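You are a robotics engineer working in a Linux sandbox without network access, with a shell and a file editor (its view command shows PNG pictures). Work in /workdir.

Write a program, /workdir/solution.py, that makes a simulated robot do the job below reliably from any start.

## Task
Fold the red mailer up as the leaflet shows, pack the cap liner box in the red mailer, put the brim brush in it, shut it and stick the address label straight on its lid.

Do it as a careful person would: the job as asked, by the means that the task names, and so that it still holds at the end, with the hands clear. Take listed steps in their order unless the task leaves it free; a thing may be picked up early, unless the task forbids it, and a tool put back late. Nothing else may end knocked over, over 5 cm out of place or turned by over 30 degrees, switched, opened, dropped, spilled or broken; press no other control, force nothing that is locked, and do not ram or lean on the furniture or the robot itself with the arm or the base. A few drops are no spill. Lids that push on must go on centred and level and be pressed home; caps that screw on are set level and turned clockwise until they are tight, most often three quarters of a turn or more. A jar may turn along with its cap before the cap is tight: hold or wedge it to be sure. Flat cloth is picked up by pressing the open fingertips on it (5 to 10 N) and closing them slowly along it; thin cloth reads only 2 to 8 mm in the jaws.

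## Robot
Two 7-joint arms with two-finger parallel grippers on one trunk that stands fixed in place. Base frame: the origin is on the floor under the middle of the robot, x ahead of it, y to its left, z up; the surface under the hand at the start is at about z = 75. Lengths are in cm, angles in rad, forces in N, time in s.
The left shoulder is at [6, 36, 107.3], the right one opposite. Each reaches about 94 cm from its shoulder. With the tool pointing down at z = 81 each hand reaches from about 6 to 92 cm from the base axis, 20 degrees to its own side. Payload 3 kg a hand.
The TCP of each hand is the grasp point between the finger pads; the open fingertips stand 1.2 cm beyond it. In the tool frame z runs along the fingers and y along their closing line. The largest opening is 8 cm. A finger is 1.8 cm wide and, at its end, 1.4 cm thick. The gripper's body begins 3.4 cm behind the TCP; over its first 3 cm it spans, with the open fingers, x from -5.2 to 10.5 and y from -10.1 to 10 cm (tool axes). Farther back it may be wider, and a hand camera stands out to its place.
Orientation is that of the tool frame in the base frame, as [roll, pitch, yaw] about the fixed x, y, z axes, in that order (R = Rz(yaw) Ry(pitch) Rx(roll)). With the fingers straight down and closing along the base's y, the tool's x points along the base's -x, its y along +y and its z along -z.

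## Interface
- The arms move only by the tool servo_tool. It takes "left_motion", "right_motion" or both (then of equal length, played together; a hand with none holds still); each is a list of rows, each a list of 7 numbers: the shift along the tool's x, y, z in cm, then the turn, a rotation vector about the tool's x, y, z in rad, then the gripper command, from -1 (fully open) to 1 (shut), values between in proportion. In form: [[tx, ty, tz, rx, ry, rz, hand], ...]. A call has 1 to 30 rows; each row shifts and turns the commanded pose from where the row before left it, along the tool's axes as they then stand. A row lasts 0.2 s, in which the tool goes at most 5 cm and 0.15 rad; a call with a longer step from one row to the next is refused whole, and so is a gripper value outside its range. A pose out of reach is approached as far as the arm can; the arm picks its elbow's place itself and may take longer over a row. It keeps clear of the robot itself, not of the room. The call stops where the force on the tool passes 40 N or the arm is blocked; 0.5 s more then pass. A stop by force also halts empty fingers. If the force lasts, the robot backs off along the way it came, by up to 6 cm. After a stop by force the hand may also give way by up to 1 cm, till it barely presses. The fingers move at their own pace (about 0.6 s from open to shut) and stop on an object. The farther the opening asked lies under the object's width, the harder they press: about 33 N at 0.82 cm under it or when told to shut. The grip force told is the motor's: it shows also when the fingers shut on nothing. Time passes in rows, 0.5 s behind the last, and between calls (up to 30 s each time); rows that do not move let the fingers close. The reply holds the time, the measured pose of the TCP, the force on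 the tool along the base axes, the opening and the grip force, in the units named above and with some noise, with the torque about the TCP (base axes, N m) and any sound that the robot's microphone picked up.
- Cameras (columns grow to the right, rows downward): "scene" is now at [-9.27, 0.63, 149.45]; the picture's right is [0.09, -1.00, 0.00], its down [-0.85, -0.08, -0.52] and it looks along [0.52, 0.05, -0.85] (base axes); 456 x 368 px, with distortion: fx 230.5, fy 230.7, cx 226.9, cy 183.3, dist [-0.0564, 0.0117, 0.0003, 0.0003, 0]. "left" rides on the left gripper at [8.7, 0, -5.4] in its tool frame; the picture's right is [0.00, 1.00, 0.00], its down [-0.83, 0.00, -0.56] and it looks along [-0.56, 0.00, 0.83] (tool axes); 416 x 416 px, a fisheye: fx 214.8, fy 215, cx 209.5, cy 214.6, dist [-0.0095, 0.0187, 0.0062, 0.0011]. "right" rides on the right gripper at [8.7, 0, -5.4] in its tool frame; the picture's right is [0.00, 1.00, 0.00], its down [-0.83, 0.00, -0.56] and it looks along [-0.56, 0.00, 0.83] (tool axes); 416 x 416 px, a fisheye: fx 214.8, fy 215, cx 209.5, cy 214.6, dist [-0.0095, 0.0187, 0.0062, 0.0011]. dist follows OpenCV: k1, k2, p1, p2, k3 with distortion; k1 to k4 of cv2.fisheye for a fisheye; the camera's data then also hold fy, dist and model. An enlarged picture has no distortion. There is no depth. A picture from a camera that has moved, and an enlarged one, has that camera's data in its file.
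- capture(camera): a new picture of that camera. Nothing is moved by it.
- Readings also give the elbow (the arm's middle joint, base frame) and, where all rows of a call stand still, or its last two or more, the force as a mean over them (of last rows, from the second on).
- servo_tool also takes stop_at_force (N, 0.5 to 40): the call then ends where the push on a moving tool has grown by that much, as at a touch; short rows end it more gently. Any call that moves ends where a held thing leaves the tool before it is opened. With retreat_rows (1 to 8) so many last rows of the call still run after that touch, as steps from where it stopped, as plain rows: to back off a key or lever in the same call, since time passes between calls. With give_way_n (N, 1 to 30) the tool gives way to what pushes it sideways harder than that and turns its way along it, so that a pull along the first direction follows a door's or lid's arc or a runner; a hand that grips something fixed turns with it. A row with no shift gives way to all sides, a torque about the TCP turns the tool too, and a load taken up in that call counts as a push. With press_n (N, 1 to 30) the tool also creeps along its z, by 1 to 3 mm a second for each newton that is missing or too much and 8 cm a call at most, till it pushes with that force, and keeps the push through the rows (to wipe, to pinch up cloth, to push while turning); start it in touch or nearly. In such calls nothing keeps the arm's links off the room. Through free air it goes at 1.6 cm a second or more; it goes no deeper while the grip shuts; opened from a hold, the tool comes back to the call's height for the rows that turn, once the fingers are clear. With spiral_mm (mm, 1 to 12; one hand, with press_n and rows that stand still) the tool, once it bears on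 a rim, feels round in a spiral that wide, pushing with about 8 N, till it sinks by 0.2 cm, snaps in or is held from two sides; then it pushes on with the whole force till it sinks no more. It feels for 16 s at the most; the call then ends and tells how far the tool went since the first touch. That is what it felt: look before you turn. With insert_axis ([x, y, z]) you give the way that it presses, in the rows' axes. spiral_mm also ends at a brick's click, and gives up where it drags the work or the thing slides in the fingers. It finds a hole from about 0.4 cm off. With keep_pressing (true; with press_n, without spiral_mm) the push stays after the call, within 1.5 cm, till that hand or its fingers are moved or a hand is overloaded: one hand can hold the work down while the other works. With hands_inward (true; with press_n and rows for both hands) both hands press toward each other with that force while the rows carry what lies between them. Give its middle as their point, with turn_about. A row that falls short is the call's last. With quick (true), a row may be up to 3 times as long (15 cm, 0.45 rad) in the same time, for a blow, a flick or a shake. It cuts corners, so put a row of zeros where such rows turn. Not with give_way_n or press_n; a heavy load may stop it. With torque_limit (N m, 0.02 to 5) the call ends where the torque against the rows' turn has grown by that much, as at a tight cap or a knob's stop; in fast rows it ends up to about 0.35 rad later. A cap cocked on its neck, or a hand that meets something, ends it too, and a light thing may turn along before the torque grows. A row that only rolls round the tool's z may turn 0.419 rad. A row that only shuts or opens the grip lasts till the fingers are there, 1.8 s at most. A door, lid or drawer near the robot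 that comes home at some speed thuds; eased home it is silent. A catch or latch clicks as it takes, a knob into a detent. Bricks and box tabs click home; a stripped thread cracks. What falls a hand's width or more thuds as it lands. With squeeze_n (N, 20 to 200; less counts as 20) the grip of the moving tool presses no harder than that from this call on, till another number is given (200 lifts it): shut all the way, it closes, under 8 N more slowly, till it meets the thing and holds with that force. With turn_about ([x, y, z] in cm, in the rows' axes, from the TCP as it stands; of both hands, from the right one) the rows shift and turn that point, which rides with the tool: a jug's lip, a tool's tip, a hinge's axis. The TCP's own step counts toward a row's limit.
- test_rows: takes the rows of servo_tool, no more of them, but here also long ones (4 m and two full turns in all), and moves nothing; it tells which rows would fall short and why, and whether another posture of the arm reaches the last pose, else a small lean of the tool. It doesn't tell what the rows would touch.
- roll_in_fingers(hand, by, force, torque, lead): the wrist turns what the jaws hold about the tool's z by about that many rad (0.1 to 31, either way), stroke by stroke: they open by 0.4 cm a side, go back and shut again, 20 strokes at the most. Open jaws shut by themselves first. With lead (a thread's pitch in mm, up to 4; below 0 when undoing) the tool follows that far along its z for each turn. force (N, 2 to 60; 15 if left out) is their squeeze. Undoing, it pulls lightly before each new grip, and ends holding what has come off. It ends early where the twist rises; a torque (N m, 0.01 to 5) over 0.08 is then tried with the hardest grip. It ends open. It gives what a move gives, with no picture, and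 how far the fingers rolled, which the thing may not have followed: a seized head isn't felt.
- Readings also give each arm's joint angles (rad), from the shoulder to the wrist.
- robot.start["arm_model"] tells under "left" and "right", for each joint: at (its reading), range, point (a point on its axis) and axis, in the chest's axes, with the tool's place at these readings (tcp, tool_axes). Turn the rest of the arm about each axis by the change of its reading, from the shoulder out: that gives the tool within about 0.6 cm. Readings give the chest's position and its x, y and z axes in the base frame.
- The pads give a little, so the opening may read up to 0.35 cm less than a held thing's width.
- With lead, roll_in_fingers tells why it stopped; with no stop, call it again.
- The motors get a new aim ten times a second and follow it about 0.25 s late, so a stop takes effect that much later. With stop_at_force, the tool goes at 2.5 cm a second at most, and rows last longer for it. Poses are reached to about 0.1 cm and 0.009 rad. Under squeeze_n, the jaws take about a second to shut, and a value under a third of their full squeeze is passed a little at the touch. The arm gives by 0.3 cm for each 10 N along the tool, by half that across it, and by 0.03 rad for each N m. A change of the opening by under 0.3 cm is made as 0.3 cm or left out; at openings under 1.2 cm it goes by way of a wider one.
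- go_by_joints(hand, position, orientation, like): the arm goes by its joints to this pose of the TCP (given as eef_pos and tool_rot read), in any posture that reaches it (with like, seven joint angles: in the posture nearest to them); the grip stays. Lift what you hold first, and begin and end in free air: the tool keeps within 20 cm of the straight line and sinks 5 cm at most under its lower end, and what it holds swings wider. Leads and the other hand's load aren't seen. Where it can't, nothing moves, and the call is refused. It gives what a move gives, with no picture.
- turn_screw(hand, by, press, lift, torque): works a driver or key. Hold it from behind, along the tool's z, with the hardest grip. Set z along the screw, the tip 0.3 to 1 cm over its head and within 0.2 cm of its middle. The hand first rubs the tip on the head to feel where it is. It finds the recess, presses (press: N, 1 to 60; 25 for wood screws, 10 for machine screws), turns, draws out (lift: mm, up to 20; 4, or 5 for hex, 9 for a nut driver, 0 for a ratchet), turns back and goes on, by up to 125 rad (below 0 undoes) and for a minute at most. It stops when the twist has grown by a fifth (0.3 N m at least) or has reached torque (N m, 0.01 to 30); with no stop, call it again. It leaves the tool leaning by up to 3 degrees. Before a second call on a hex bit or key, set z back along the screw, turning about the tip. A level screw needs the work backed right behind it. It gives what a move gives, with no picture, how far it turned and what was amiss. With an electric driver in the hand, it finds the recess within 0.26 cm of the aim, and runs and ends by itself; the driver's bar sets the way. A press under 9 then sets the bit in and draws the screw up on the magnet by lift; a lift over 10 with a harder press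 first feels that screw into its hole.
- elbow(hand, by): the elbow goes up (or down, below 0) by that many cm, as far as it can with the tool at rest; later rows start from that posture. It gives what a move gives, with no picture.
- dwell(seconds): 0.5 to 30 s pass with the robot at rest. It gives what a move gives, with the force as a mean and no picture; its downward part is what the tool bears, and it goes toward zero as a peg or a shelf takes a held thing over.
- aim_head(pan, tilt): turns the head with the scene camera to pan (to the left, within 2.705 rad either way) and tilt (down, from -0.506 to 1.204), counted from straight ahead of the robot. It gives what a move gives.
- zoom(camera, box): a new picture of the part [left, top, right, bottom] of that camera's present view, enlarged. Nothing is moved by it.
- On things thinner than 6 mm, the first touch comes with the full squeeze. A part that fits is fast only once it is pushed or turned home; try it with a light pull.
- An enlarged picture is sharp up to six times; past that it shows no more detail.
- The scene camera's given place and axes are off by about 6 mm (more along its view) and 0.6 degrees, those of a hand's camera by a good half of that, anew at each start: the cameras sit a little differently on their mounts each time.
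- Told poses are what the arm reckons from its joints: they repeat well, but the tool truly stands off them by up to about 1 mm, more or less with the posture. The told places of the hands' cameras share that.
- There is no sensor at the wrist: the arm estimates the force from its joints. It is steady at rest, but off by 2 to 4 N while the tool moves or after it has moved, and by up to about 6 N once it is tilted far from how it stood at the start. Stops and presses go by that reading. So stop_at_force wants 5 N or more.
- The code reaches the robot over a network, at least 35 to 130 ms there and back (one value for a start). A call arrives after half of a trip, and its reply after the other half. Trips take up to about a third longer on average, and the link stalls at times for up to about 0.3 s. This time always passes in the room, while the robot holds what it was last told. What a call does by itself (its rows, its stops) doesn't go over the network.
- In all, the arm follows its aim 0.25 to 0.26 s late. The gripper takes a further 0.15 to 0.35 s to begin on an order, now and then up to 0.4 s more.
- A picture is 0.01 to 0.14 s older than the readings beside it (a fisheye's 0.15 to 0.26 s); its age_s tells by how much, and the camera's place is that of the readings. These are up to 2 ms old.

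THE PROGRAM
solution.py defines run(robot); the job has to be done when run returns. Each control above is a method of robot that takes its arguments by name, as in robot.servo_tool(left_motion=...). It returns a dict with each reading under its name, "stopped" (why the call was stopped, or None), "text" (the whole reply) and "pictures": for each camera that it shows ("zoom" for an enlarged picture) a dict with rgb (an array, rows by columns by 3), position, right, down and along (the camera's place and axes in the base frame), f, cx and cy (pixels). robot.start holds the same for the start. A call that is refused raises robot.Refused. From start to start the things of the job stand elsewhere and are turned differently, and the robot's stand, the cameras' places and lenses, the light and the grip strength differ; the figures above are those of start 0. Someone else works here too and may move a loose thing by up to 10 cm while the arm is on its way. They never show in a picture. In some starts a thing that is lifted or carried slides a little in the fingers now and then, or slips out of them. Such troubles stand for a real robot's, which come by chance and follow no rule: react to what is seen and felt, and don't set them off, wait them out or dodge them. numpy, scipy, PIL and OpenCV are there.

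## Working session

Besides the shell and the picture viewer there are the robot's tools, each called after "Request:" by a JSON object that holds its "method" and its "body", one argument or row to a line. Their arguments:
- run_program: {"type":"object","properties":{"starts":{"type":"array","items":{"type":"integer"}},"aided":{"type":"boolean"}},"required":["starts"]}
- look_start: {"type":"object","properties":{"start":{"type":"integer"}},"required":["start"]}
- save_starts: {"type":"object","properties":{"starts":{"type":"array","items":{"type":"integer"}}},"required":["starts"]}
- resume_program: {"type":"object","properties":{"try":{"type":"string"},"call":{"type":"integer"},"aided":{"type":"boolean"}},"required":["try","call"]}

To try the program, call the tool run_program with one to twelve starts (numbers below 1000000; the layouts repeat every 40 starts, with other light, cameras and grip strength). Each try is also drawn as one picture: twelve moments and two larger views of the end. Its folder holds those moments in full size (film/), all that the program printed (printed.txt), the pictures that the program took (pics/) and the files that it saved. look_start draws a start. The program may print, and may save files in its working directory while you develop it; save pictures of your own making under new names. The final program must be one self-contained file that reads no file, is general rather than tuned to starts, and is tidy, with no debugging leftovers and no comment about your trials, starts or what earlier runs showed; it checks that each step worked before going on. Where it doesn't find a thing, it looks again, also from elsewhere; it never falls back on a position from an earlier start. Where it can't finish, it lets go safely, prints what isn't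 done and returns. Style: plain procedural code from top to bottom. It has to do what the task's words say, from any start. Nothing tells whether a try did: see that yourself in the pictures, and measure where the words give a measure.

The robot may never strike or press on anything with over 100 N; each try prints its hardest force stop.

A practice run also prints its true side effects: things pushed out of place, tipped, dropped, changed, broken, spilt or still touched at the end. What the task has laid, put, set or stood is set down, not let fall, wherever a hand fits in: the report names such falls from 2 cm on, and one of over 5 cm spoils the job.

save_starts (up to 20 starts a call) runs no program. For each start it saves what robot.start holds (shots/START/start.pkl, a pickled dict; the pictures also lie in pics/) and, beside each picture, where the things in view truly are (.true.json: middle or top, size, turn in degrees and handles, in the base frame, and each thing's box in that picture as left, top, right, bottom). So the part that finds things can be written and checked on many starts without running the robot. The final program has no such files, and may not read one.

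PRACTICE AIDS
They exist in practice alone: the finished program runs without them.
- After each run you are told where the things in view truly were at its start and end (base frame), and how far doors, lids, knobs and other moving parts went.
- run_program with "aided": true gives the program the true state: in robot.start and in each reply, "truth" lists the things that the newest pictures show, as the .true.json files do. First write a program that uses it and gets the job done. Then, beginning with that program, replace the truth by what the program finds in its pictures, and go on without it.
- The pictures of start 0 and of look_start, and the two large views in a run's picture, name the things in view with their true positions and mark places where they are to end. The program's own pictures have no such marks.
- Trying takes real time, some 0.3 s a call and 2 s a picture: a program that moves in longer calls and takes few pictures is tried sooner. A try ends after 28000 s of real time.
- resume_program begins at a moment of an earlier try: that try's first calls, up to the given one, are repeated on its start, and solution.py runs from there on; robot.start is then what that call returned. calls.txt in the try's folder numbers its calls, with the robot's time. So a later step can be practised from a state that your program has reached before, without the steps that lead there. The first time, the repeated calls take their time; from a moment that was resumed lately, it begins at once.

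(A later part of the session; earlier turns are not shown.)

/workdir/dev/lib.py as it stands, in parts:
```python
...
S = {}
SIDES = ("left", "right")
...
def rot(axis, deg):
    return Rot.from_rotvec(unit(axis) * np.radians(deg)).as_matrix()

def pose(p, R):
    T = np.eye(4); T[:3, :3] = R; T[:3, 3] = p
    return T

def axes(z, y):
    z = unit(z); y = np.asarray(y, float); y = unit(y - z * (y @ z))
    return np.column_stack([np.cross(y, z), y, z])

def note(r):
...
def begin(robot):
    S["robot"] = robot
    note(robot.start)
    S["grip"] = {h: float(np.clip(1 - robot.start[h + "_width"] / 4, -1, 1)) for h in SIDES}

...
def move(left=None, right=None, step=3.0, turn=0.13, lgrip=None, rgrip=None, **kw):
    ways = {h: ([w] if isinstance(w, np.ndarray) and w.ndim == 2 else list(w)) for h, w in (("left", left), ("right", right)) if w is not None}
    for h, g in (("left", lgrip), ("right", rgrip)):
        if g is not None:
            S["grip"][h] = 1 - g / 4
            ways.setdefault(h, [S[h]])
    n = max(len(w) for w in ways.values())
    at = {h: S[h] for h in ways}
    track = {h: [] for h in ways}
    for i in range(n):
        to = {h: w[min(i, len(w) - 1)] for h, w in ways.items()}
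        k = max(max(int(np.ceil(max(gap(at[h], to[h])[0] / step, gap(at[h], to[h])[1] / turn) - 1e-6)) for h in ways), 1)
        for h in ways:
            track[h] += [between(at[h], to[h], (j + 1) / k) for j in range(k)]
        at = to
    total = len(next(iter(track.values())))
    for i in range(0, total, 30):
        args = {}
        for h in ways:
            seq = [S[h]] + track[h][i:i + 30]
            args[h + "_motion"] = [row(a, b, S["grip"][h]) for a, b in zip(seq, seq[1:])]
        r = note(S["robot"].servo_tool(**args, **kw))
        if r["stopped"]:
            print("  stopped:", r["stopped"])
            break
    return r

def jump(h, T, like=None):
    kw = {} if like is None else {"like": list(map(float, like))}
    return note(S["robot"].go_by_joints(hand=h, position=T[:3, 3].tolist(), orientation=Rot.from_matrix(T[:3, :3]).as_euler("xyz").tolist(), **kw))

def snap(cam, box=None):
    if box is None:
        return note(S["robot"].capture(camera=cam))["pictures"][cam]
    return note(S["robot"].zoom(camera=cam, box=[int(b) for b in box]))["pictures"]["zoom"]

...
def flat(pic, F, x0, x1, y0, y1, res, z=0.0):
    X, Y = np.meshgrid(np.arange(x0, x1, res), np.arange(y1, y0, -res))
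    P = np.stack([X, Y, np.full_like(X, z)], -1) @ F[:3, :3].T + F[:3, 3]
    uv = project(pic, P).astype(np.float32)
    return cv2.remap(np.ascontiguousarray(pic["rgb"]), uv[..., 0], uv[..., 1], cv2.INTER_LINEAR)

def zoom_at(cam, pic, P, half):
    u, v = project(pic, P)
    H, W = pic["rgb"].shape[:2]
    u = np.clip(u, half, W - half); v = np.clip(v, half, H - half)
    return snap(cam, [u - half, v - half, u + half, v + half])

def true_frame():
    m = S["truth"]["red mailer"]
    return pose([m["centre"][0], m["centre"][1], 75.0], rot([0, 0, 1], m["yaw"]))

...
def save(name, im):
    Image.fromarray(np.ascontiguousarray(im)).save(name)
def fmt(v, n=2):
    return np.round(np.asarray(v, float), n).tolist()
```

View /workdir/dev/ortho.png

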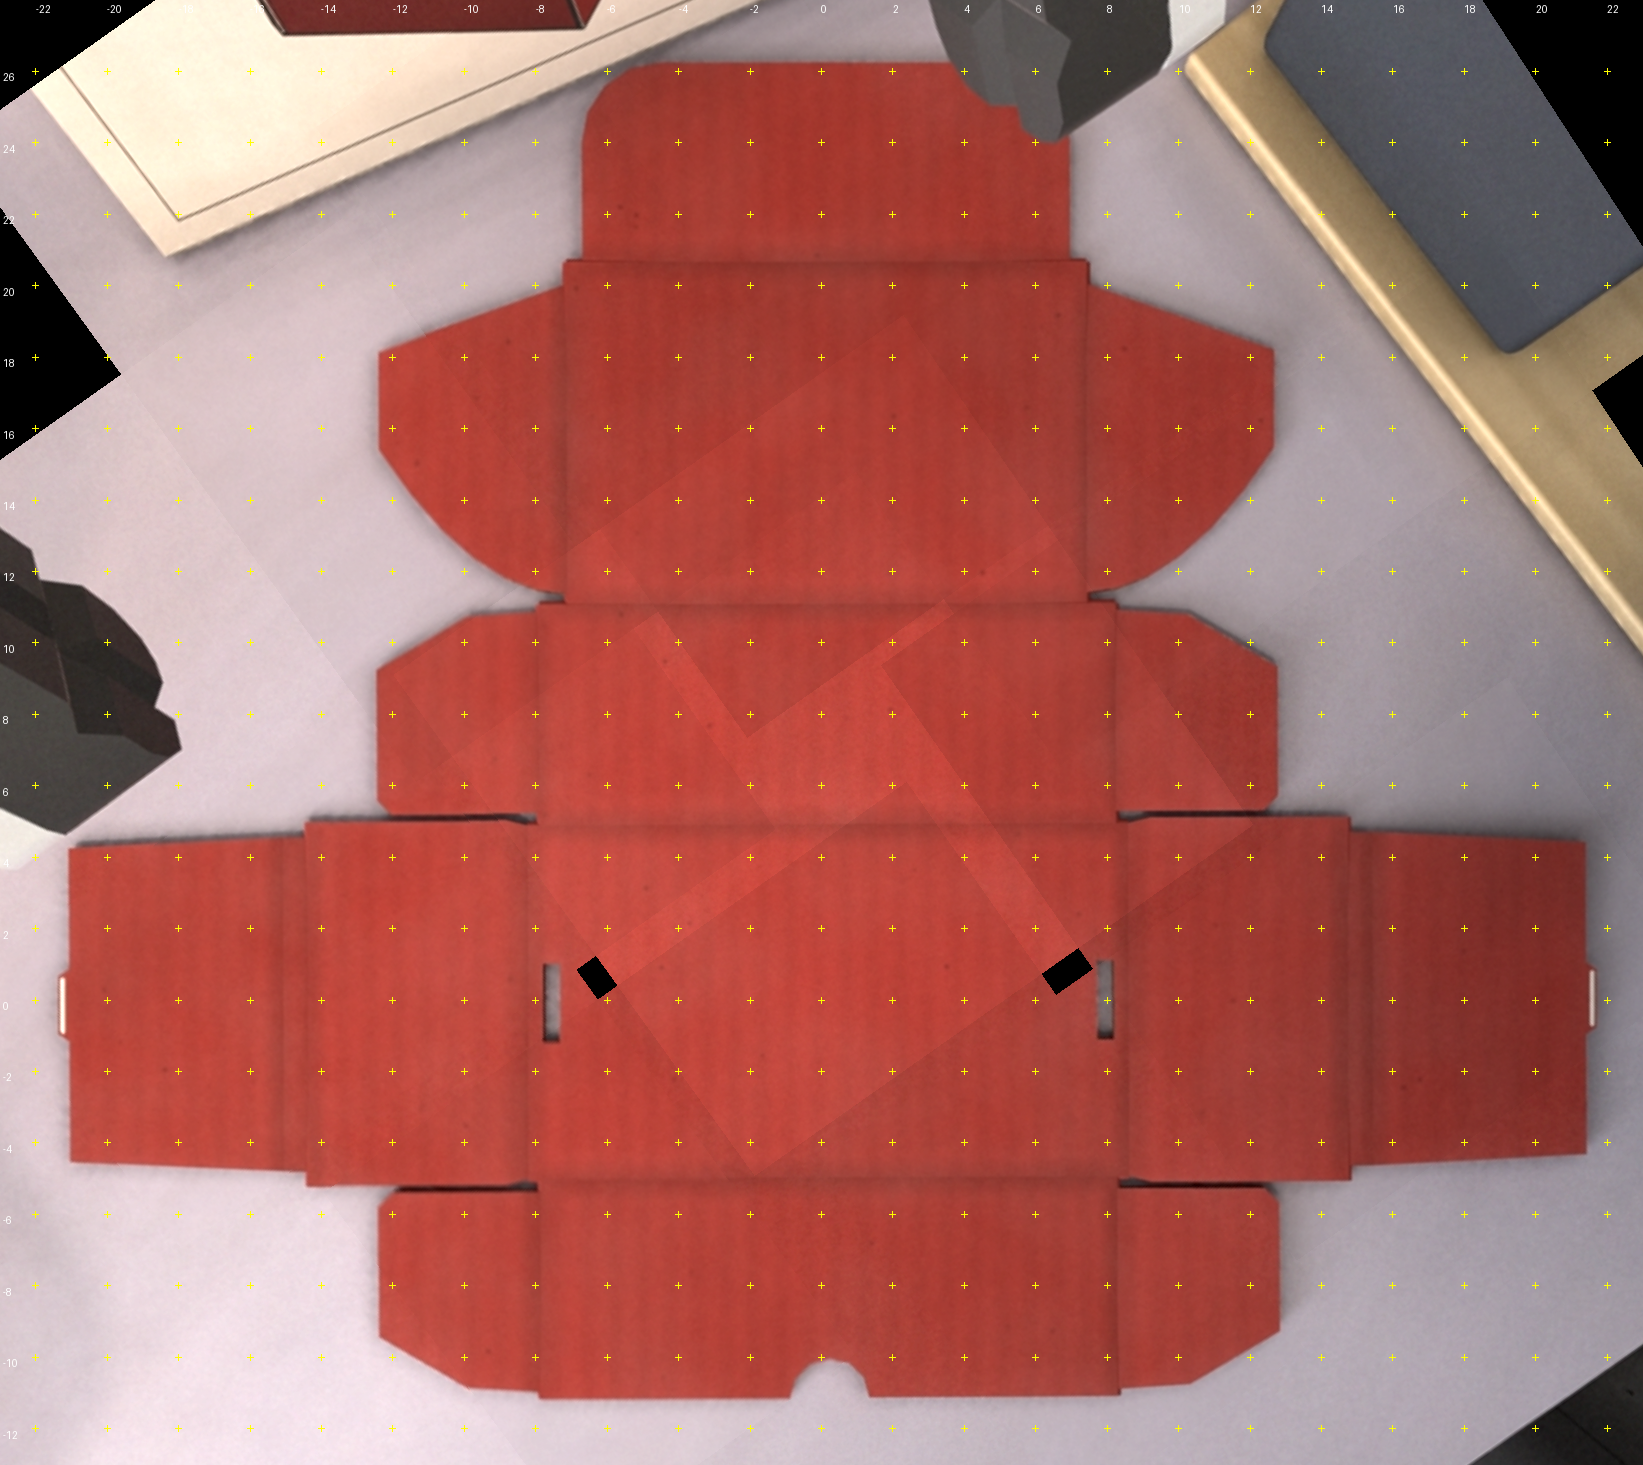

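View /workdir/runs/005_start0/grip.png

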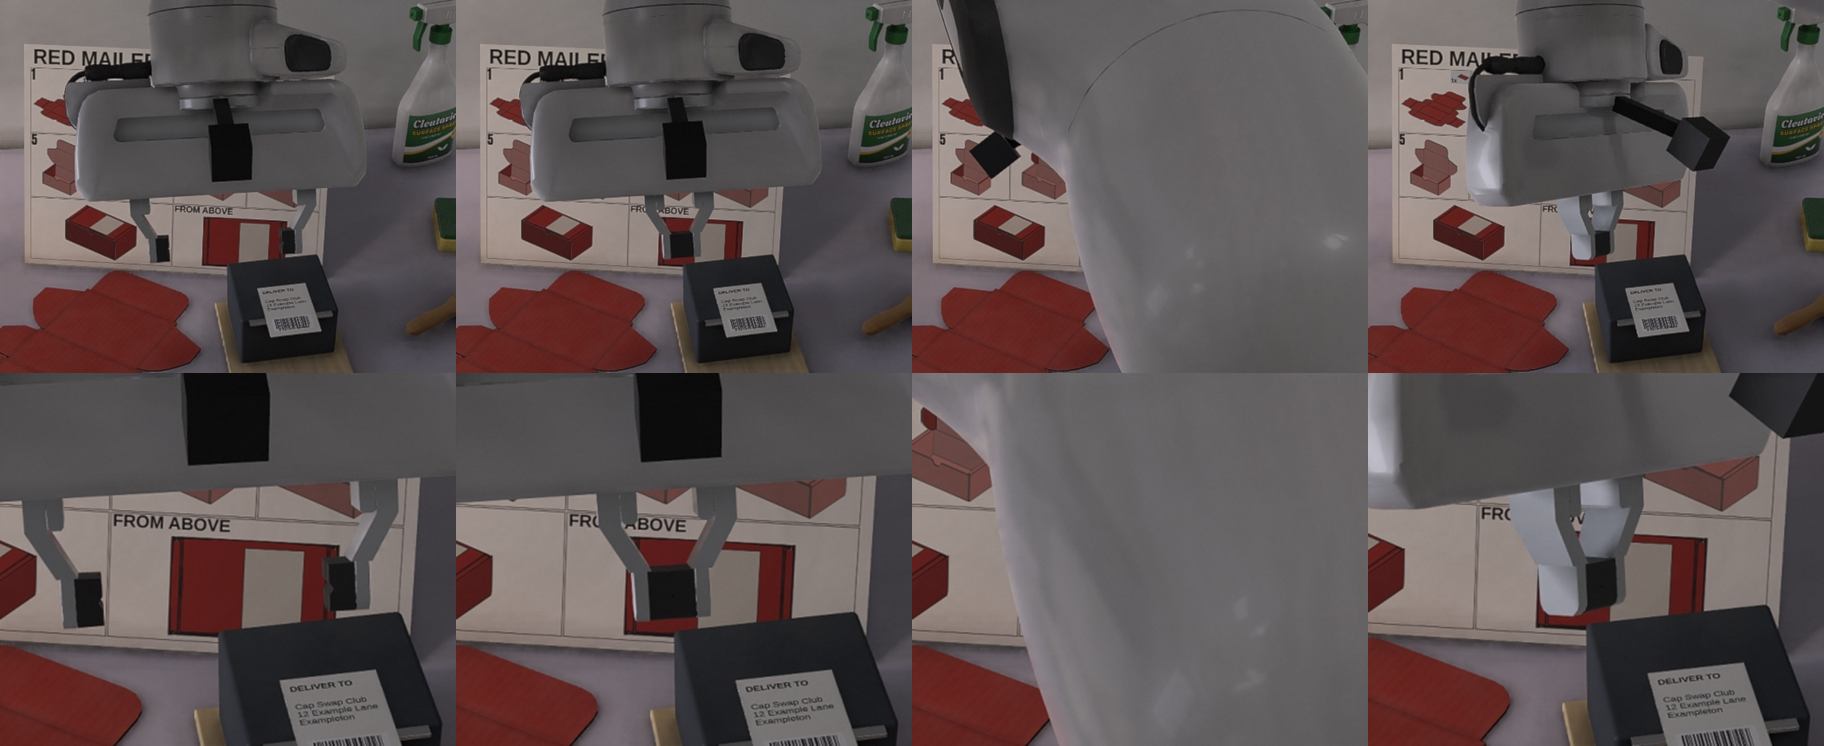

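```bash
cd /workdir/dev; cat > v2.py <<'E'
from lib import *
import pickle,sys
from PIL import ImageDraw
res=0.3
tiles=[]
for i in range(40):
    s=pickle.load(open(f'../shots/{i}/start.pkl','rb'))
    F=pose([0,0,75],rot([0,0,1],-90))
    im=flat(s['pictures']['scene'],F,-65,55,25,105,res)
    im=np.clip(im*(120/np.median(im)),0,255).astype(np.uint8)
    I=Image.fromarray(im); d=ImageDraw.Draw(I)
    for x in range(-60,55,10):
        for y in range(30,105,10):
            u,v=(x+65)/res,(105-y)/res; d.point([u,v],fill='yellow'); d.point([u+1,v],fill='yellow')
    d.text((3,3),str(i),fill='yellow'); d.line([65/res,0,65/res,300],fill='cyan')
    d.line([0,65/res,400,65/res],fill='cyan')
    tiles.append(np.array(I))
for k in range(2):
    save(f'lay{k}.png',np.vstack([np.hstack(tiles[k*20+4*j:k*20+4*j+4]) for j in range(5)]))
E
python3 v2.py; python3 -c "
import pkgutil; print([m.name for m in pkgutil.iter_modules() if 'site-packages' in str(m.module_finder)])"; which gcc g++ cc
```

```text
['OpenGL', 'PIL', 'absl', 'etils', 'fsspec', 'glfw', 'importlib_resources', 'mujoco', 'numpy', 'scipy', 'typing_extensions', 'zipp']which: no gcc in (/usr/local/sbin:/usr/local/bin:/usr/sbin:/usr/bin:/sbin:/bin)
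which: no g++ in (/usr/local/sbin:/usr/local/bin:/usr/sbin:/usr/bin:/sbin:/bin)
which: no cc in (/usr/local/sbin:/usr/local/bin:/usr/sbin:/usr/bin:/sbin:/bin)
```

View /workdir/dev/lay0.png

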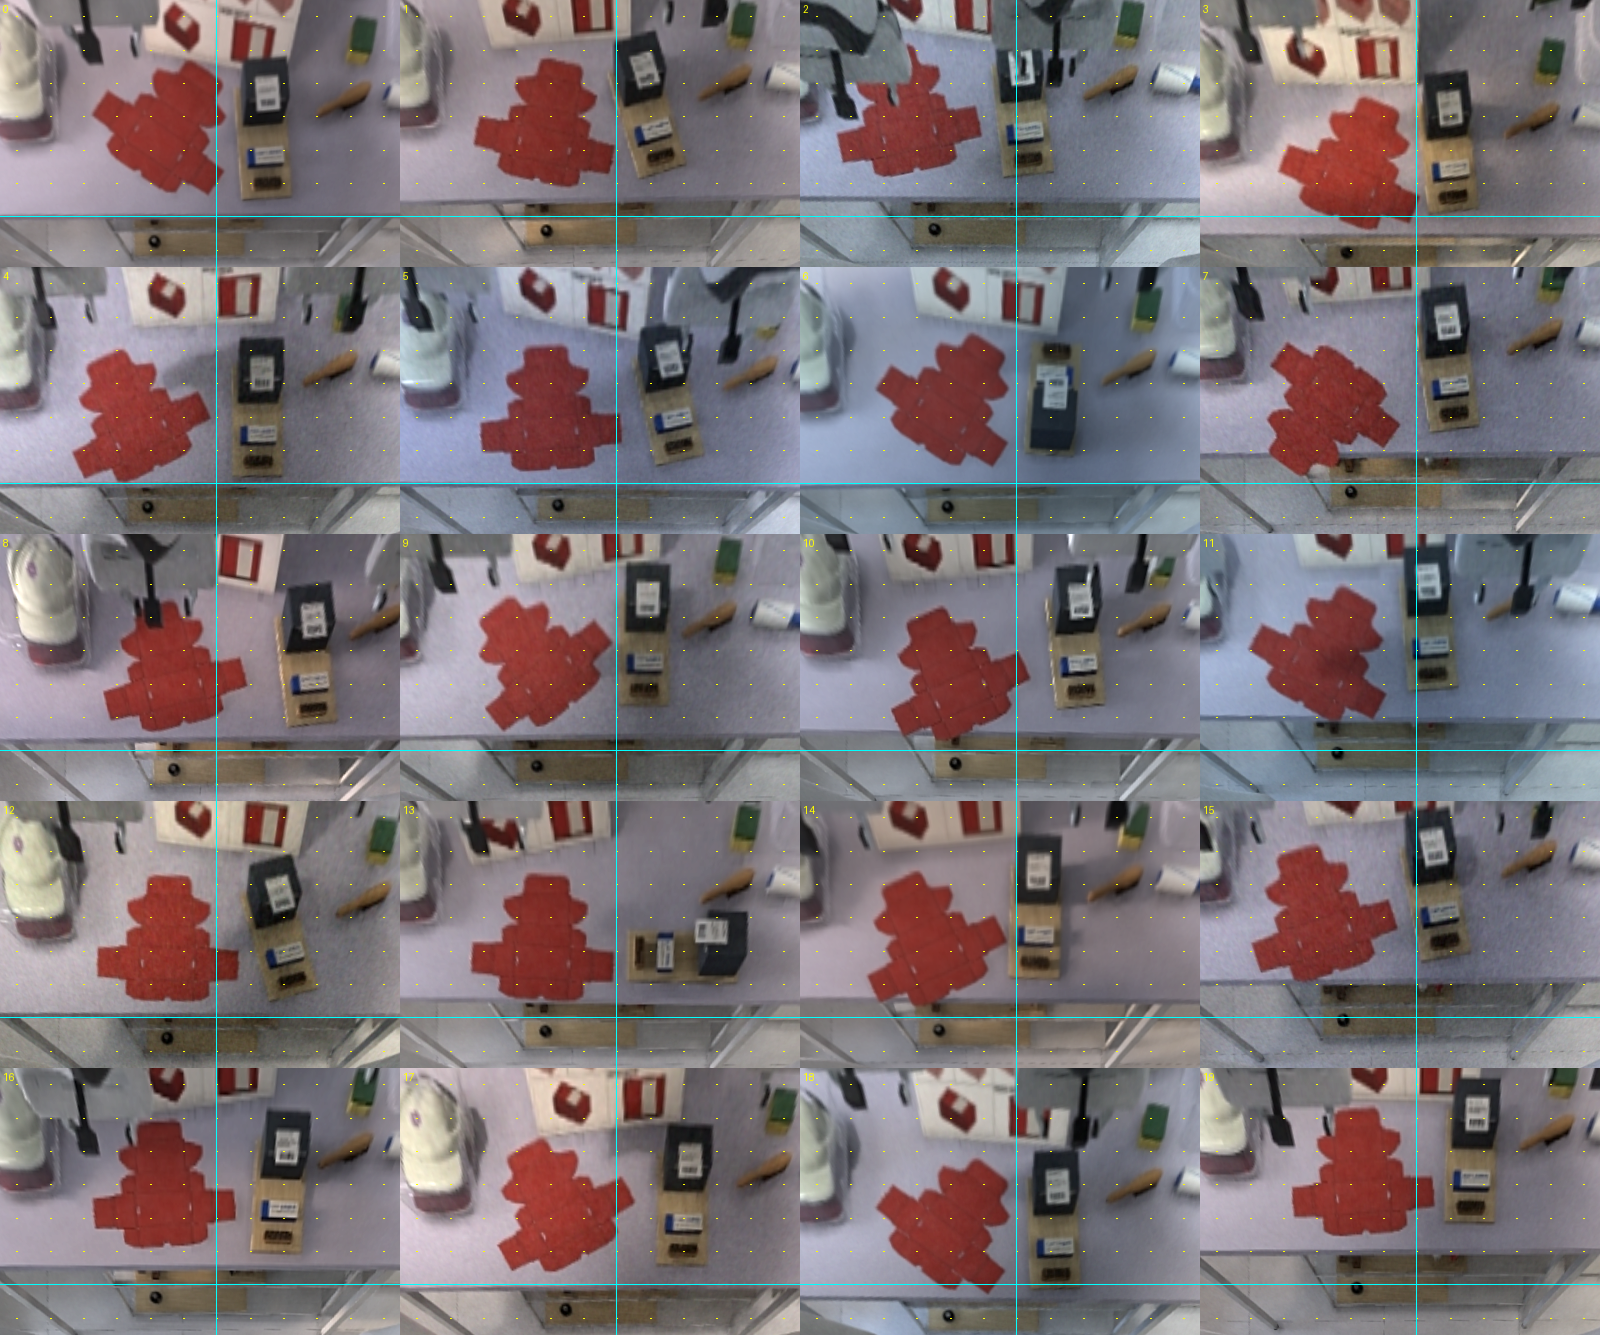

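View /workdir/dev/lay1.png

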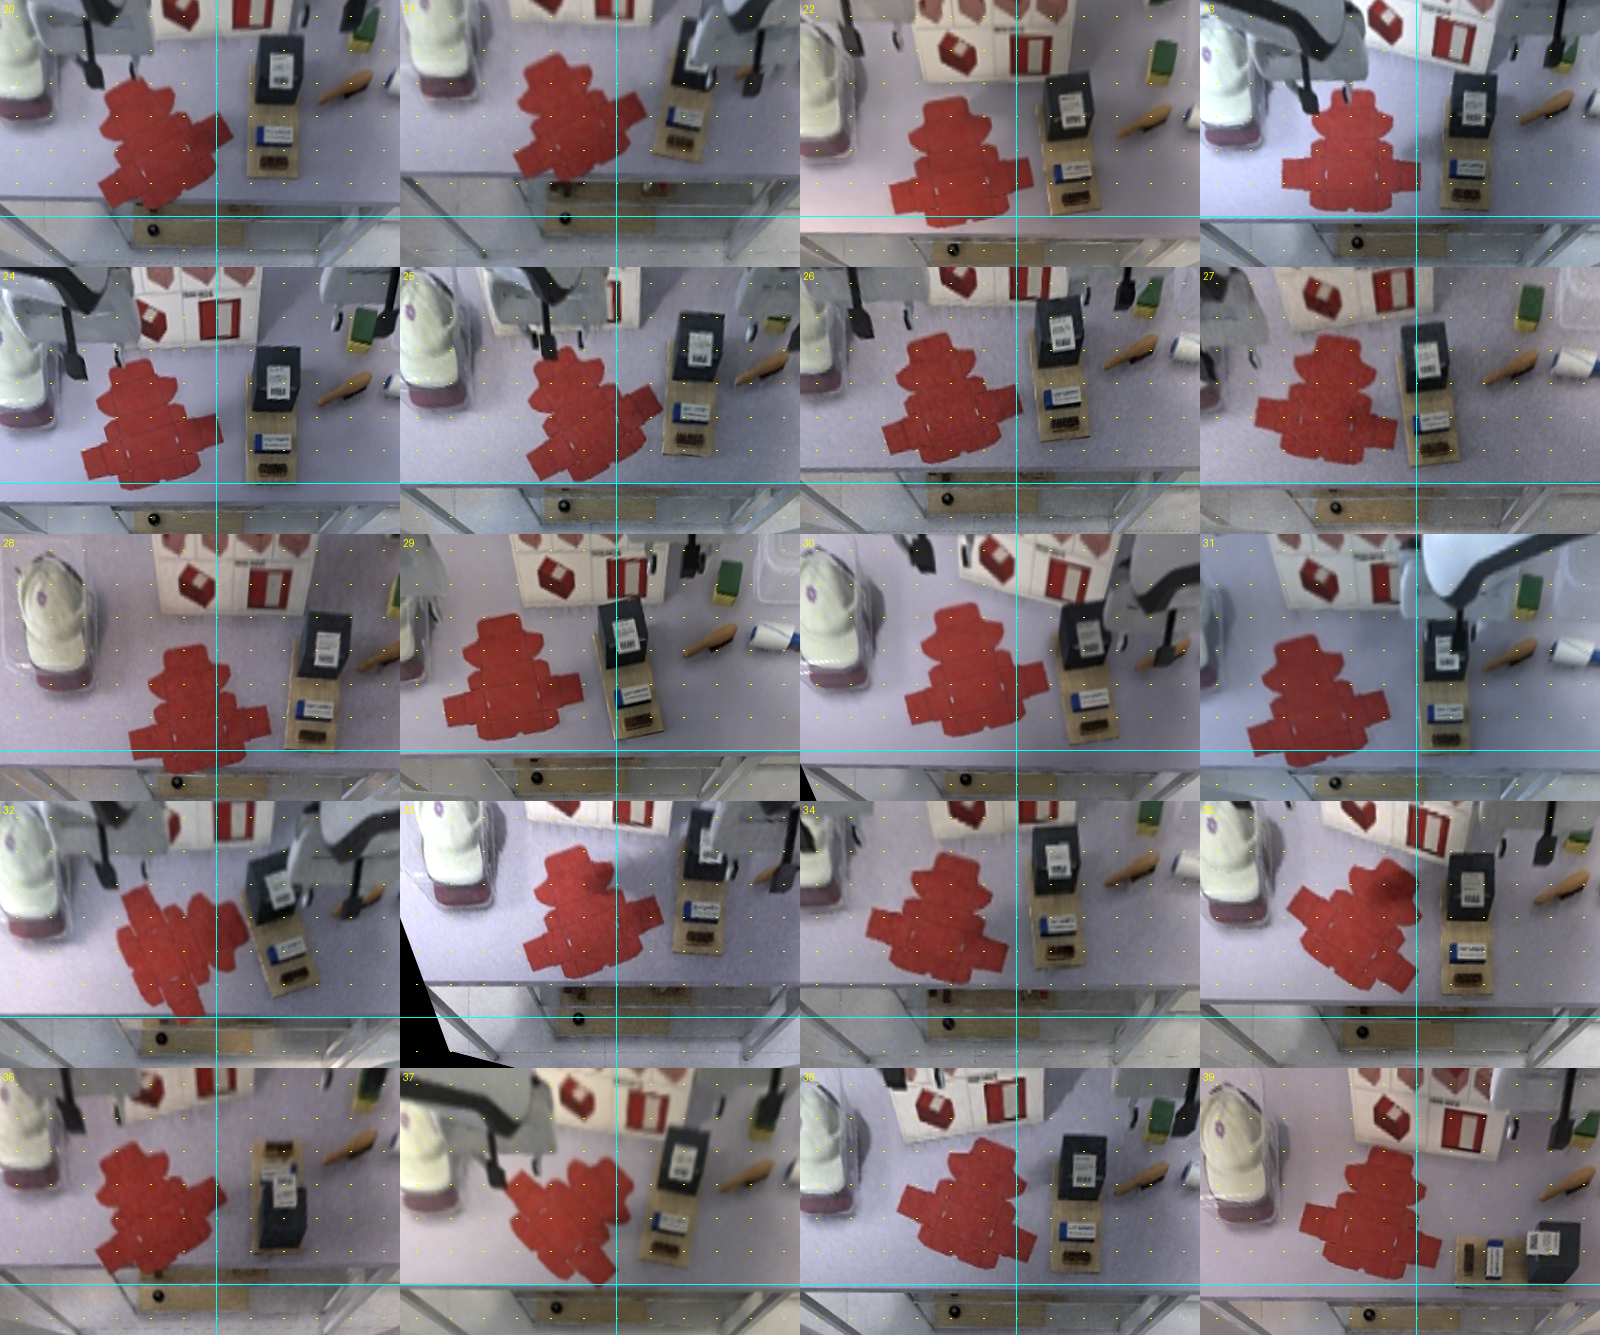

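```bash
cd /workdir/dev; cat >> lib.py <<'E'

SHORT = {"front wall":"F","back wall":"B","lid":"lid","tuck flap":"tuck","left lid wing":"Lw","right lid wing":"Rw",
 "left front ear":"LFe","right front ear":"RFe","left back ear":"LBe","right back ear":"RBe","left outer wall":"Lo","left wall top":"Lt",
 "left inner wall":"Li","right outer wall":"Ro","right wall top":"Rt","right inner wall":"Ri"}
def angles():
    t = {x["name"]: x for x in S["last"].get("truth", []) or []}
    s = " ".join(f"{v}={t['red mailer '+k]['now']:.0f}" for k, v in SHORT.items() if "red mailer " + k in t and abs(t['red mailer '+k]['now'])>=0.5)
    m = t.get("red mailer")
    return (f"@{m['centre']} {m['yaw']} t{m.get('tilt')} " if m else "") + s
def log(tag, hands=SIDES):
    r = S["last"]; Fi = np.linalg.inv(S["F"])
    s = f"[{tag}] t={r.get('time')} "
    for h in hands:
        if h + "_eef_pos" in r:
            tip = Fi @ S[h] @ [0, 0, 1.2, 1]
            s += f"{h[0].upper()} tip{fmt(tip[:3])} f{fmt(Fi[:3,:3] @ r[h + '_wrist_force'],1)} w{r[h+'_width']} "
    for k in r:
        if "reach" in k or "sound" in k or "heard" in k: s += f" <{k}: {r[k]}>"
    print(s + angles())
FILM = []
def shot(tag, P=(0, 3, 3), half=32, cam="scene"):
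    if cam == "scene" and "scenepic" in S: pic = S["scenepic"]
    else:
        pic = snap(cam)
        if cam == "scene": S["scenepic"] = pic
    z = zoom_at(cam, pic, (S["F"] @ [*P, 1])[:3], half) if half else pic
    im = cv2.resize(np.ascontiguousarray(z["rgb"]), (456, 373))
    im = np.clip(im * (110 / np.median(im)), 0, 255).astype(np.uint8)
    cv2.putText(im, tag, (4, 16), 0, 0.55, (255, 255, 0), 1, cv2.LINE_AA)
    FILM.append(im)
    print(f"   shot {tag}: {angles()}")
    n = min(4, len(FILM)); ims = FILM + [np.zeros_like(im)] * (-len(FILM) % n)
    save("shots.jpg", np.vstack([np.hstack(ims[i:i + n]) for i in range(0, len(ims), n)]))
def tool(tip, z, y):
    """tool pose from the fingertips' place and the tool axes in the mailer's frame"""
    R = axes(z, y)
    return S["F"] @ pose(np.asarray(tip, float) - 1.2 * R[:, 2], R)
E
cat > e2.py <<'E'
def run(robot):
    begin(robot)
    S['F']=true_frame()
    zr=[-0.35,0,-1]
    move(left=tool([-23,0,8],[0,0,-1],[-1,0,0]), right=tool([4,0,8],zr,[-1,0,0]),lgrip=0,rgrip=0); log('up')
    move(left=tool([-23,0,1],[0,0,-1],[-1,0,0]), right=tool([4,0,1.5],zr,[-1,0,0])); log('low')
    for z in (0.5,0.3,0.2,0.1,0,-0.1,-0.2,-0.3):
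        move(left=tool([-23,0,z],[0,0,-1],[-1,0,0])); log(f'z{z}',['left'])
    for k in range(2):
        move(left=S['left']); log('zero',['left'])
    move(left=tool([-23,0,1],[0,0,-1],[-1,0,0])); log('low')
    r=move(right=[S['right']]*8,press_n=8,keep_pressing=True); log('press'); print(r['text'])
    move(left=tool([-23,2.5,0.06],[0,0,-1],[-1,0,0])); log('low')
    for x in (-22.6,-22.5,-22.4,-22.3,-22.2):
        move(left=tool([x,2.5,0.06],[0,0,-1],[-1,0,0])); log(f'x{x}')
    shot('a',(-12,0,2))
    for z in (0.3,0.6,1.0,1.5,2):
        move(left=tool([-22.2+0.2*z,2.5,z],[0,0,-1],[-1,0,0])); log(f'z{z}')
    shot('b',(-12,0,2))
E
./mk e2.py
```

```text
(no output)
```

Request:
{"method": "run_program", "body": {
  "starts": [12],
  "aided": true
}}

```text
start 12: the program ran to its end; ended at 25 s after 28 calls; force stops 0; side effects: parcel is still touched; parcel left inner is still touched; picture: runs/006_start12/film.png
truly, at the start (base frame, cm): red mailer middle [54.5, 14.4, 75.1], turned -91.0 degrees; cap liner box middle [55.7, -20.3, 76.6], turned -74.0 degrees; red mailer inside top [54.9, 14.4, 75.3], turned -91.0 degrees; brim brush middle [48.5, -22.3, 76.7], turned -74.0 degrees; address label middle [66.3, -17.4, 83.3], turned -74.0 degrees; label feeder middle [70.2, -16.3, 79.5], turned -74.0 degrees; parcel board middle [61.0, -18.8, 75.4], turned -74.0 degrees; red mailer left front ear middle [46.9, 24.7, 75.1], turned to -0.0 degrees (shut 90.0, open 0.0); red mailer front wall middle [46.6, 14.6, 75.1], turned to 0.0 degrees (shut 90.0, open 0.0); cap brush middle [70.9, -42.8, 76.6], turned -62.0 degrees; red mailer left outer wall middle [54.8, 25.8, 75.1], turned to -0.0 degrees (shut 90.0, open 0.0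); red mailer left wall top middle [54.8, 29.2, 75.1], turned to -0.0 degrees (shut 90.0, open 0.0); red mailer left inner wall middle [54.9, 32.5, 75.1], turned to -0.0 degrees (shut 90.0, open 0.0); red mailer left back ear middle [62.5, 24.4, 75.1], turned to 0.0 degrees (shut 90.0, open 0.0); red mailer right front ear middle [46.5, 4.4, 75.1], turned to -0.0 degrees (shut 90.0, open 0.0); red mailer back wall middle [62.5, 14.2, 75.1], turned to -0.0 degrees (shut 90.0, open 0.0)
truly, at the end (base frame, cm): red mailer middle [54.7, 14.1, 75.1], turned -91.0 degrees; cap liner box middle [55.7, -20.3, 76.6], turned -74.0 degrees; red mailer inside top [55.1, 14.1, 75.3], turned -91.0 degrees; brim brush middle [48.5, -22.3, 76.7], turned -74.0 degrees; address label middle [66.3, -17.4, 83.3], turned -74.0 degrees; red mailer left inner wall middle [55.1, 32.1, 76.1], turned to 7.2 degrees (shut 90.0, open 0.0); red mailer right outer wall middle [54.4, 2.7, 75.2], turned to 0.0 degrees (shut 90.0, open 0.0); red mailer left wall top middle [55.0, 28.9, 75.3], turned to 7.3 degrees (shut 90.0, open 0.0); red mailer front wall middle [46.8, 14.3, 75.2], turned to 0.0 degrees (shut 90.0, open 0.0); red mailer back wall middle [62.6, 14.0, 75.2], turned to 0.0 degrees (shut 90.0, open 0.0); red mailer right front ear middle [46.7, 4.2, 75.2], turned to 0.0 degrees (shut 90.0, open 0.0); red mailer right back ear middle [62.3, 3.8, 75.2], turned to 0.0 degrees (shut 90.0, open 0.0); red mailer right wall top middle [54.4, -0.7, 75.2], turned to -0.0 degrees (shut 90.0, open 0.0); red mailer left outer wall middle [54.9, 25.5, 75.2], turned to 0.9 degrees (shut 90.0, open 0.0); red mailer left back ear middle [62.7, 24.1, 75.2], turned to 0.0 degrees (shut 90.0, open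 0.0); red mailer right inner wall middle [54.3, -4.0, 75.2], turned to -0.0 degrees (shut 90.0, open 0.0)
truly, parts that move: red mailer left front ear turns from 90 (shut) to 0 (open) degrees: -0 at the start, -0 to -0 on the way, 0 at the end; red mailer front wall turns from 90 (shut) to 0 (open) degrees: 0 at the start, 0 to 0 on the way, 0 at the end; red mailer left outer wall turns from 90 (shut) to 0 (open) degrees: -0 at the start, -0 to 1.4 on the way, 0.9 at the end; red mailer left wall top turns from 90 (shut) to 0 (open) degrees: -0 at the start, -0 to 7.3 on the way, 7.3 at the end; red mailer left inner wall turns from 90 (shut) to 0 (open) degrees: -0 at the start, -0 to 7.2 on the way, 7.2 at the end; red mailer left back ear turns from 90 (shut) to 0 (open) degrees: 0 at the start, 0 to 0 on the way, 0 at the end; red mailer right front ear turns from 90 (shut) to 0 (open) degrees: -0 at the start, -0 to -0 on the way, 0 at the end; red mailer back wall turns from 90 (shut) to 0 (open) degrees: -0 at the start, -0 to -0 on the way, 0 at the end
0.8, -1.0, 0.7]
left_mean force: [0.72, -0.87, 0.54]
left_ft_torque: [0.06, 0.16, -0.08]
left_width: 0.0
left_gripper_force: 18.5
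left_joint angles: [0.009, 0.469, -0.021, 2.395, 0.035, 0.279, -0.068]
left_elbow: [27.69, 35.99, 131.82]
right_eef_pos: [54.47, 10.49, 76.78]
right_tool_rot: [2.806, 0.007, 3.124]
right_wrist_force: [-0.7, -5.2, 5.7]
right_mean force: [-0.03, -4.1, 3.24]
right_still pressing with: 8
right_ft_torque: [0.15, 0.01, 0.09]
right_width: 0.0
right_gripper_force: 19.0
right_joint angles: [0.49, 0.794, 0.272, 1.854, 0.213, 0.302, 0.482]
right_elbow: [29.81, -20.8, 123.8]
right joints allow a turn about the tool's z of: [2.094, -4.887]
chest position: [-0.03, -0.02, 107.31]
chest axes: [[1.0, 0.0, 0.0002], [0.0, 1.0, 0.0001], [-0.0002, -0.0001, 1.0]]
head pan, tilt: [-0.122, 0.824]
[low] t=17.1 L tip[-22.95, 2.57, 0.05] f[1.0, 0.1, 0.6] w0.0 R tip[3.5, 0.06, 0.64] f[5.3, -1.9, 6.1] w0.0 @[54.7, 14.3, 75.1] -91.0 t0 
[x-22.6] t=17.9 L tip[-22.68, 2.47, 0.07] f[1.1, -0.8, 0.6] w0.0 R tip[3.5, 0.06, 0.65] f[5.2, -1.3, 5.9] w0.0 @[54.7, 14.3, 75.1] -91.0 t0 
[x-22.5] t=18.6 L tip[-22.46, 2.55, 0.11] f[0.1, 0.5, -0.2] w0.0 R tip[3.5, 0.06, 0.65] f[4.7, -1.1, 6.0] w0.0 @[54.7, 14.3, 75.1] -91.0 t0 
[x-22.4] t=19.4 L tip[-22.44, 2.44, 0.02] f[1.1, 1.1, 0.8] w0.0 R tip[3.5, 0.06, 0.65] f[5.4, -1.2, 6.1] w0.0 @[54.7, 14.3, 75.1] -91.0 t0 
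[x-22.3] t=20.2 L tip[-22.18, 2.5, 0.06] f[0.2, 0.1, 1.2] w0.0 R tip[3.5, 0.06, 0.65] f[5.4, -1.2, 5.8] w0.0 @[54.7, 14.3, 75.1] -91.0 t0 
[x-22.2] t=21.0 L tip[-22.2, 2.51, 0.08] f[0.4, 0.2, 1.2] w0.0 R tip[3.49, 0.06, 0.65] f[5.4, -1.1, 6.0] w0.0 @[54.7, 14.3, 75.1] -91.0 t0 
   shot a: @[54.7, 14.3, 75.1] -91.0 t0 
[z0.3] t=22.0 L tip[-22.21, 2.5, 0.29] f[0.7, -0.6, 1.0] w0.0 R tip[3.49, 0.06, 0.65] f[4.8, -1.1, 5.6] w0.0 @[54.7, 14.3, 75.1] -91.0 t0 
[z0.6] t=22.7 L tip[-22.18, 2.52, 0.66] f[-3.3, 1.0, 0.3] w0.0 R tip[3.49, 0.06, 0.65] f[5.6, -1.7, 6.1] w0.0 @[54.7, 14.3, 75.1] -91.0 t0 Lo=1 Lt=1 Li=0
[z1.0] t=23.5 L tip[-22.07, 2.49, 0.99] f[-4.7, 1.6, 0.1] w0.0 R tip[3.49, 0.06, 0.65] f[5.2, -0.6, 6.0] w0.0 @[54.7, 14.3, 75.1] -91.0 t0 Lo=1 Lt=2 Li=2
[z1.5] t=24.3 L tip[-21.93, 2.55, 1.47] f[-4.5, 1.9, 1.1] w0.0 R tip[3.56, 0.08, 0.65] f[6.5, -2.3, 6.9] w0.0 @[54.7, 14.2, 75.1] -91.0 t0 Lo=1 Lt=5 Li=5
[z2] t=25.1 L tip[-21.76, 2.54, 1.98] f[-4.1, -0.1, 1.1] w0.0 R tip[3.58, 0.08, 0.68] f[6.6, -2.2, 6.0] w0.0 @[54.7, 14.1, 75.1] -91.0 t0 Lo=1 Lt=7 Li=7
   shot b: @[54.7, 14.1, 75.1] -91.0 t0 Lo=1 Lt=7 Li=7
```

```bash
cd /workdir; cat > last <<'E'
#!/bin/bash
d=$(ls -d /workdir/runs/* | tail -${1:-1} | head -1); echo $d; cat $d/printed.txt; cp $d/shots.jpg /workdir/shots.jpg 2>/dev/null
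E
chmod +x last; ./last
```

```text
/workdir/runs/006_start12
[up] t=4.0 L tip[-23.02, -0.04, 8.0] f[-0.3, 0.4, 0.9] w0.0 R tip[4.03, 0.05, 8.04] f[2.6, 1.0, -2.2] w0.0 @[54.5, 14.4, 75.1] -91.0 t0 
[low] t=5.3 L tip[-23.01, 0.04, 1.07] f[1.0, 1.1, 0.9] w0.0 R tip[3.91, -0.06, 1.45] f[2.6, 0.5, -1.1] w0.0 @[54.5, 14.4, 75.1] -91.0 t0 
[z0.5] t=6.1 L tip[-23.04, 0.05, 0.49] f[0.4, 0.0, 0.4] w0.0 @[54.5, 14.4, 75.1] -91.0 t0 
[z0.3] t=6.9 L tip[-22.93, -0.09, 0.28] f[0.9, 0.2, 0.1] w0.0 @[54.5, 14.4, 75.1] -91.0 t0 
[z0.2] t=7.6 L tip[-22.98, 0.02, 0.18] f[1.2, 0.1, 1.1] w0.0 @[54.5, 14.4, 75.1] -91.0 t0 
[z0.1] t=8.4 L tip[-23.0, 0.03, 0.19] f[0.4, -0.3, 1.0] w0.0 @[54.5, 14.4, 75.1] -91.0 t0 
[z0] t=9.2 L tip[-23.17, -0.04, 0.04] f[0.7, 0.7, 3.3] w0.0 @[54.5, 14.4, 75.1] -91.0 t0 
[z-0.1] t=10.0 L tip[-23.15, -0.03, 0.04] f[-3.4, -3.7, 8.2] w0.0 @[54.5, 14.4, 75.1] -91.0 t0 
[z-0.2] t=10.8 L tip[-23.13, -0.02, 0.04] f[-5.8, -6.4, 15.2] w0.0 @[54.5, 14.4, 75.1] -91.0 t0 
[z-0.3] t=11.5 L tip[-23.13, -0.02, 0.04] f[-10.8, -8.1, 22.5] w0.0 @[54.5, 14.4, 75.1] -91.0 t0 
[zero] t=12.3 L tip[-23.13, -0.02, 0.04] f[-10.6, -7.9, 22.1] w0.0 @[54.5, 14.4, 75.1] -91.0 t0 
[zero] t=13.1 L tip[-23.13, -0.02, 0.04] f[-10.6, -7.8, 22.3] w0.0 @[54.5, 14.4, 75.1] -91.0 t0 
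[low] t=14.0 L tip[-22.48, 0.02, 0.17] f[0.9, 1.1, 1.4] w0.0 R tip[3.95, -0.06, 1.49] f[3.9, 1.4, -1.8] w0.0 @[54.6, 14.1, 75.2] -91.0 t0 
[press] t=16.2 L tip[-22.51, -0.0, 0.21] f[1.0, 0.8, 0.7] w0.0 R tip[3.51, 0.05, 0.65] f[5.2, -0.6, 5.7] w0.0 @[54.6, 14.2, 75.1] -91.0 t0 
time: 16.2
left_eef_pos: [54.89, 36.91, 76.41]
left_tool_rot: [3.141, 0.0, 3.117]
left_wrist_force: [0.8, -1.0, 0.7]
left_mean force: [0.72, -0.87, 0.54]
left_ft_torque: [0.06, 0.16, -0.08]
left_width: 0.0
left_gripper_force: 18.5
left_joint angles: [0.009, 0.469, -0.021, 2.395, 0.035, 0.279, -0.068]
left_elbow: [27.69, 35.99, 131.82]
right_eef_pos: [54.47, 10.49, 76.78]
right_tool_rot: [2.806, 0.007, 3.124]
right_wrist_force: [-0.7, -5.2, 5.7]
right_mean force: [-0.03, -4.1, 3.24]
right_still pressing with: 8
right_ft_torque: [0.15, 0.01, 0.09]
right_width: 0.0
right_gripper_force: 19.0
right_joint angles: [0.49, 0.794, 0.272, 1.854, 0.213, 0.302, 0.482]
right_elbow: [29.81, -20.8, 123.8]
right joints allow a turn about the tool's z of: [2.094, -4.887]
chest position: [-0.03, -0.02, 107.31]
chest axes: [[1.0, 0.0, 0.0002], [0.0, 1.0, 0.0001], [-0.0002, -0.0001, 1.0]]
head pan, tilt: [-0.122, 0.824]
[low] t=17.1 L tip[-22.95, 2.57, 0.05] f[1.0, 0.1, 0.6] w0.0 R tip[3.5, 0.06, 0.64] f[5.3, -1.9, 6.1] w0.0 @[54.7, 14.3, 75.1] -91.0 t0 
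[x-22.6] t=17.9 L tip[-22.68, 2.47, 0.07] f[1.1, -0.8, 0.6] w0.0 R tip[3.5, 0.06, 0.65] f[5.2, -1.3, 5.9] w0.0 @[54.7, 14.3, 75.1] -91.0 t0 
[x-22.5] t=18.6 L tip[-22.46, 2.55, 0.11] f[0.1, 0.5, -0.2] w0.0 R tip[3.5, 0.06, 0.65] f[4.7, -1.1, 6.0] w0.0 @[54.7, 14.3, 75.1] -91.0 t0 
[x-22.4] t=19.4 L tip[-22.44, 2.44, 0.02] f[1.1, 1.1, 0.8] w0.0 R tip[3.5, 0.06, 0.65] f[5.4, -1.2, 6.1] w0.0 @[54.7, 14.3, 75.1] -91.0 t0 
[x-22.3] t=20.2 L tip[-22.18, 2.5, 0.06] f[0.2, 0.1, 1.2] w0.0 R tip[3.5, 0.06, 0.65] f[5.4, -1.2, 5.8] w0.0 @[54.7, 14.3, 75.1] -91.0 t0 
[x-22.2] t=21.0 L tip[-22.2, 2.51, 0.08] f[0.4, 0.2, 1.2] w0.0 R tip[3.49, 0.06, 0.65] f[5.4, -1.1, 6.0] w0.0 @[54.7, 14.3, 75.1] -91.0 t0 
   shot a: @[54.7, 14.3, 75.1] -91.0 t0 
[z0.3] t=22.0 L tip[-22.21, 2.5, 0.29] f[0.7, -0.6, 1.0] w0.0 R tip[3.49, 0.06, 0.65] f[4.8, -1.1, 5.6] w0.0 @[54.7, 14.3, 75.1] -91.0 t0 
[z0.6] t=22.7 L tip[-22.18, 2.52, 0.66] f[-3.3, 1.0, 0.3] w0.0 R tip[3.49, 0.06, 0.65] f[5.6, -1.7, 6.1] w0.0 @[54.7, 14.3, 75.1] -91.0 t0 Lo=1 Lt=1 Li=0
[z1.0] t=23.5 L tip[-22.07, 2.49, 0.99] f[-4.7, 1.6, 0.1] w0.0 R tip[3.49, 0.06, 0.65] f[5.2, -0.6, 6.0] w0.0 @[54.7, 14.3, 75.1] -91.0 t0 Lo=1 Lt=2 Li=2
[z1.5] t=24.3 L tip[-21.93, 2.55, 1.47] f[-4.5, 1.9, 1.1] w0.0 R tip[3.56, 0.08, 0.65] f[6.5, -2.3, 6.9] w0.0 @[54.7, 14.2, 75.1] -91.0 t0 Lo=1 Lt=5 Li=5
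[z2] t=25.1 L tip[-21.76, 2.54, 1.98] f[-4.1, -0.1, 1.1] w0.0 R tip[3.58, 0.08, 0.68] f[6.6, -2.2, 6.0] w0.0 @[54.7, 14.1, 75.1] -91.0 t0 Lo=1 Lt=7 Li=7
   shot b: @[54.7, 14.1, 75.1] -91.0 t0 Lo=1 Lt=7 Li=7
```

```bash
cd /workdir/dev; python3 - <<'E'
s=open('lib.py').read()
s=s.replace('''    S["grip"] = {h''','''    S["cmd"] = {h: S[h].copy() for h in SIDES}
    S["grip"] = {h''')
s=s.replace("ways.setdefault(h, [S[h]])","ways.setdefault(h, [S['cmd'][h]])")
s=s.replace("at = {h: S[h] for h in ways}","at = {h: S['cmd'][h] for h in ways}")
s=s.replace("seq = [S[h]] + track[h][i:i + 30]","seq = [S['cmd'][h]] + track[h][i:i + 30]\n            S['cmd'][h] = seq[-1]")
s=s.replace('''        if r["stopped"]:
            print("  stopped:", r["stopped"])''','''        for h in ways:
            odd = [k for k in r if k.startswith(h + " hand")]
            for k in odd: say("  !!", k, r[k])
            if r["stopped"] or odd or "press_n" in kw or "give_way_n" in kw:
                S["cmd"][h] = S[h].copy()
        if r["stopped"]:
            say("  stopped:", r["stopped"])''')
s=s.replace('''    return note(S["robot"].go_by_joints(hand=h, position=T[:3, 3].tolist(), orientation=Rot.from_matrix(T[:3, :3]).as_euler("xyz").tolist(), **kw))''','''    r = note(S["robot"].go_by_joints(hand=h, position=T[:3, 3].tolist(), orientation=Rot.from_matrix(T[:3, :3]).as_euler("xyz").tolist(), **kw))
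    S["cmd"][h] = T.copy()
    return r''')
s=s.replace("print(s + angles())","say(s + angles())").replace('print(f"   shot','say(f"   shot')
s+='''
def say(*a):
    with open("log.txt", "a") as f: print(*a, file=f)
def hold(h, n=8):
    r = move(**{h: [S["cmd"][h]] * 6}, press_n=n, keep_pressing=True)
    return r
def C(h): return S["cmd"][h]
'''
open('lib.py','w').write(s)
E
cat > ../last <<'E'
#!/bin/bash
d=$(ls -d /workdir/runs/* | tail -${1:-1} | head -1); echo $d; cat $d/log.txt; cp $d/shots.jpg /workdir/shots.jpg 2>/dev/null; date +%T
E
cat > e3.py <<'E'
def run(robot):
    begin(robot)
    S['F']=true_frame()
    D=[0,0,-1]
    zr=[-0.5,0,-1]
    zl=[0.0,0,-1]
    R=lambda z: tool([5,5,z],[-0.5,-0.2,-1],[0,1,0])
    L=lambda y,z: tool([-4,y,z],[0.,0,-1],[-1,0,0])
    move(left=L(-13,8), right=R(8),lgrip=0,rgrip=0); log('up')
    move(left=L(-13,1), right=R(1.2)); log('low')
    hold('right',12); log('hold')
    move(left=L(-12.3,0.05)); log('low')
    for y in (-12,-11.9,-11.8,-11.7):
        move(left=L(y,0.05)); log(f'y{y}',['left'])
    shot('a')
    way=[L(-4.9-0.8-6.0*np.cos(a),0.05+6.0*np.sin(a)) for a in np.radians(np.arange(5,51,5))]
    for w in way[:3]:
        move(left=w); log('arc',['left'])
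    move(left=way[3:]); log('arc',['left'])
    shot('b')
    move(left=L(-13,4.6),step=1); log('rel')
    move(left=L(-4.9-1.05,4.6),step=1); log('90')
    shot('c')
    move(left=L(-13,4.6),step=1); log('rel')
    note(robot.dwell(seconds=10)); log('dwell')
    shot('d')
    move(left=[L(-13,3),L(-4,3)],step=1); log('120')
    shot('e')
    move(left=L(-13,3),step=1); log('rel')
    shot('f')
E
./mk e3.py
```

```text
(no output)
```

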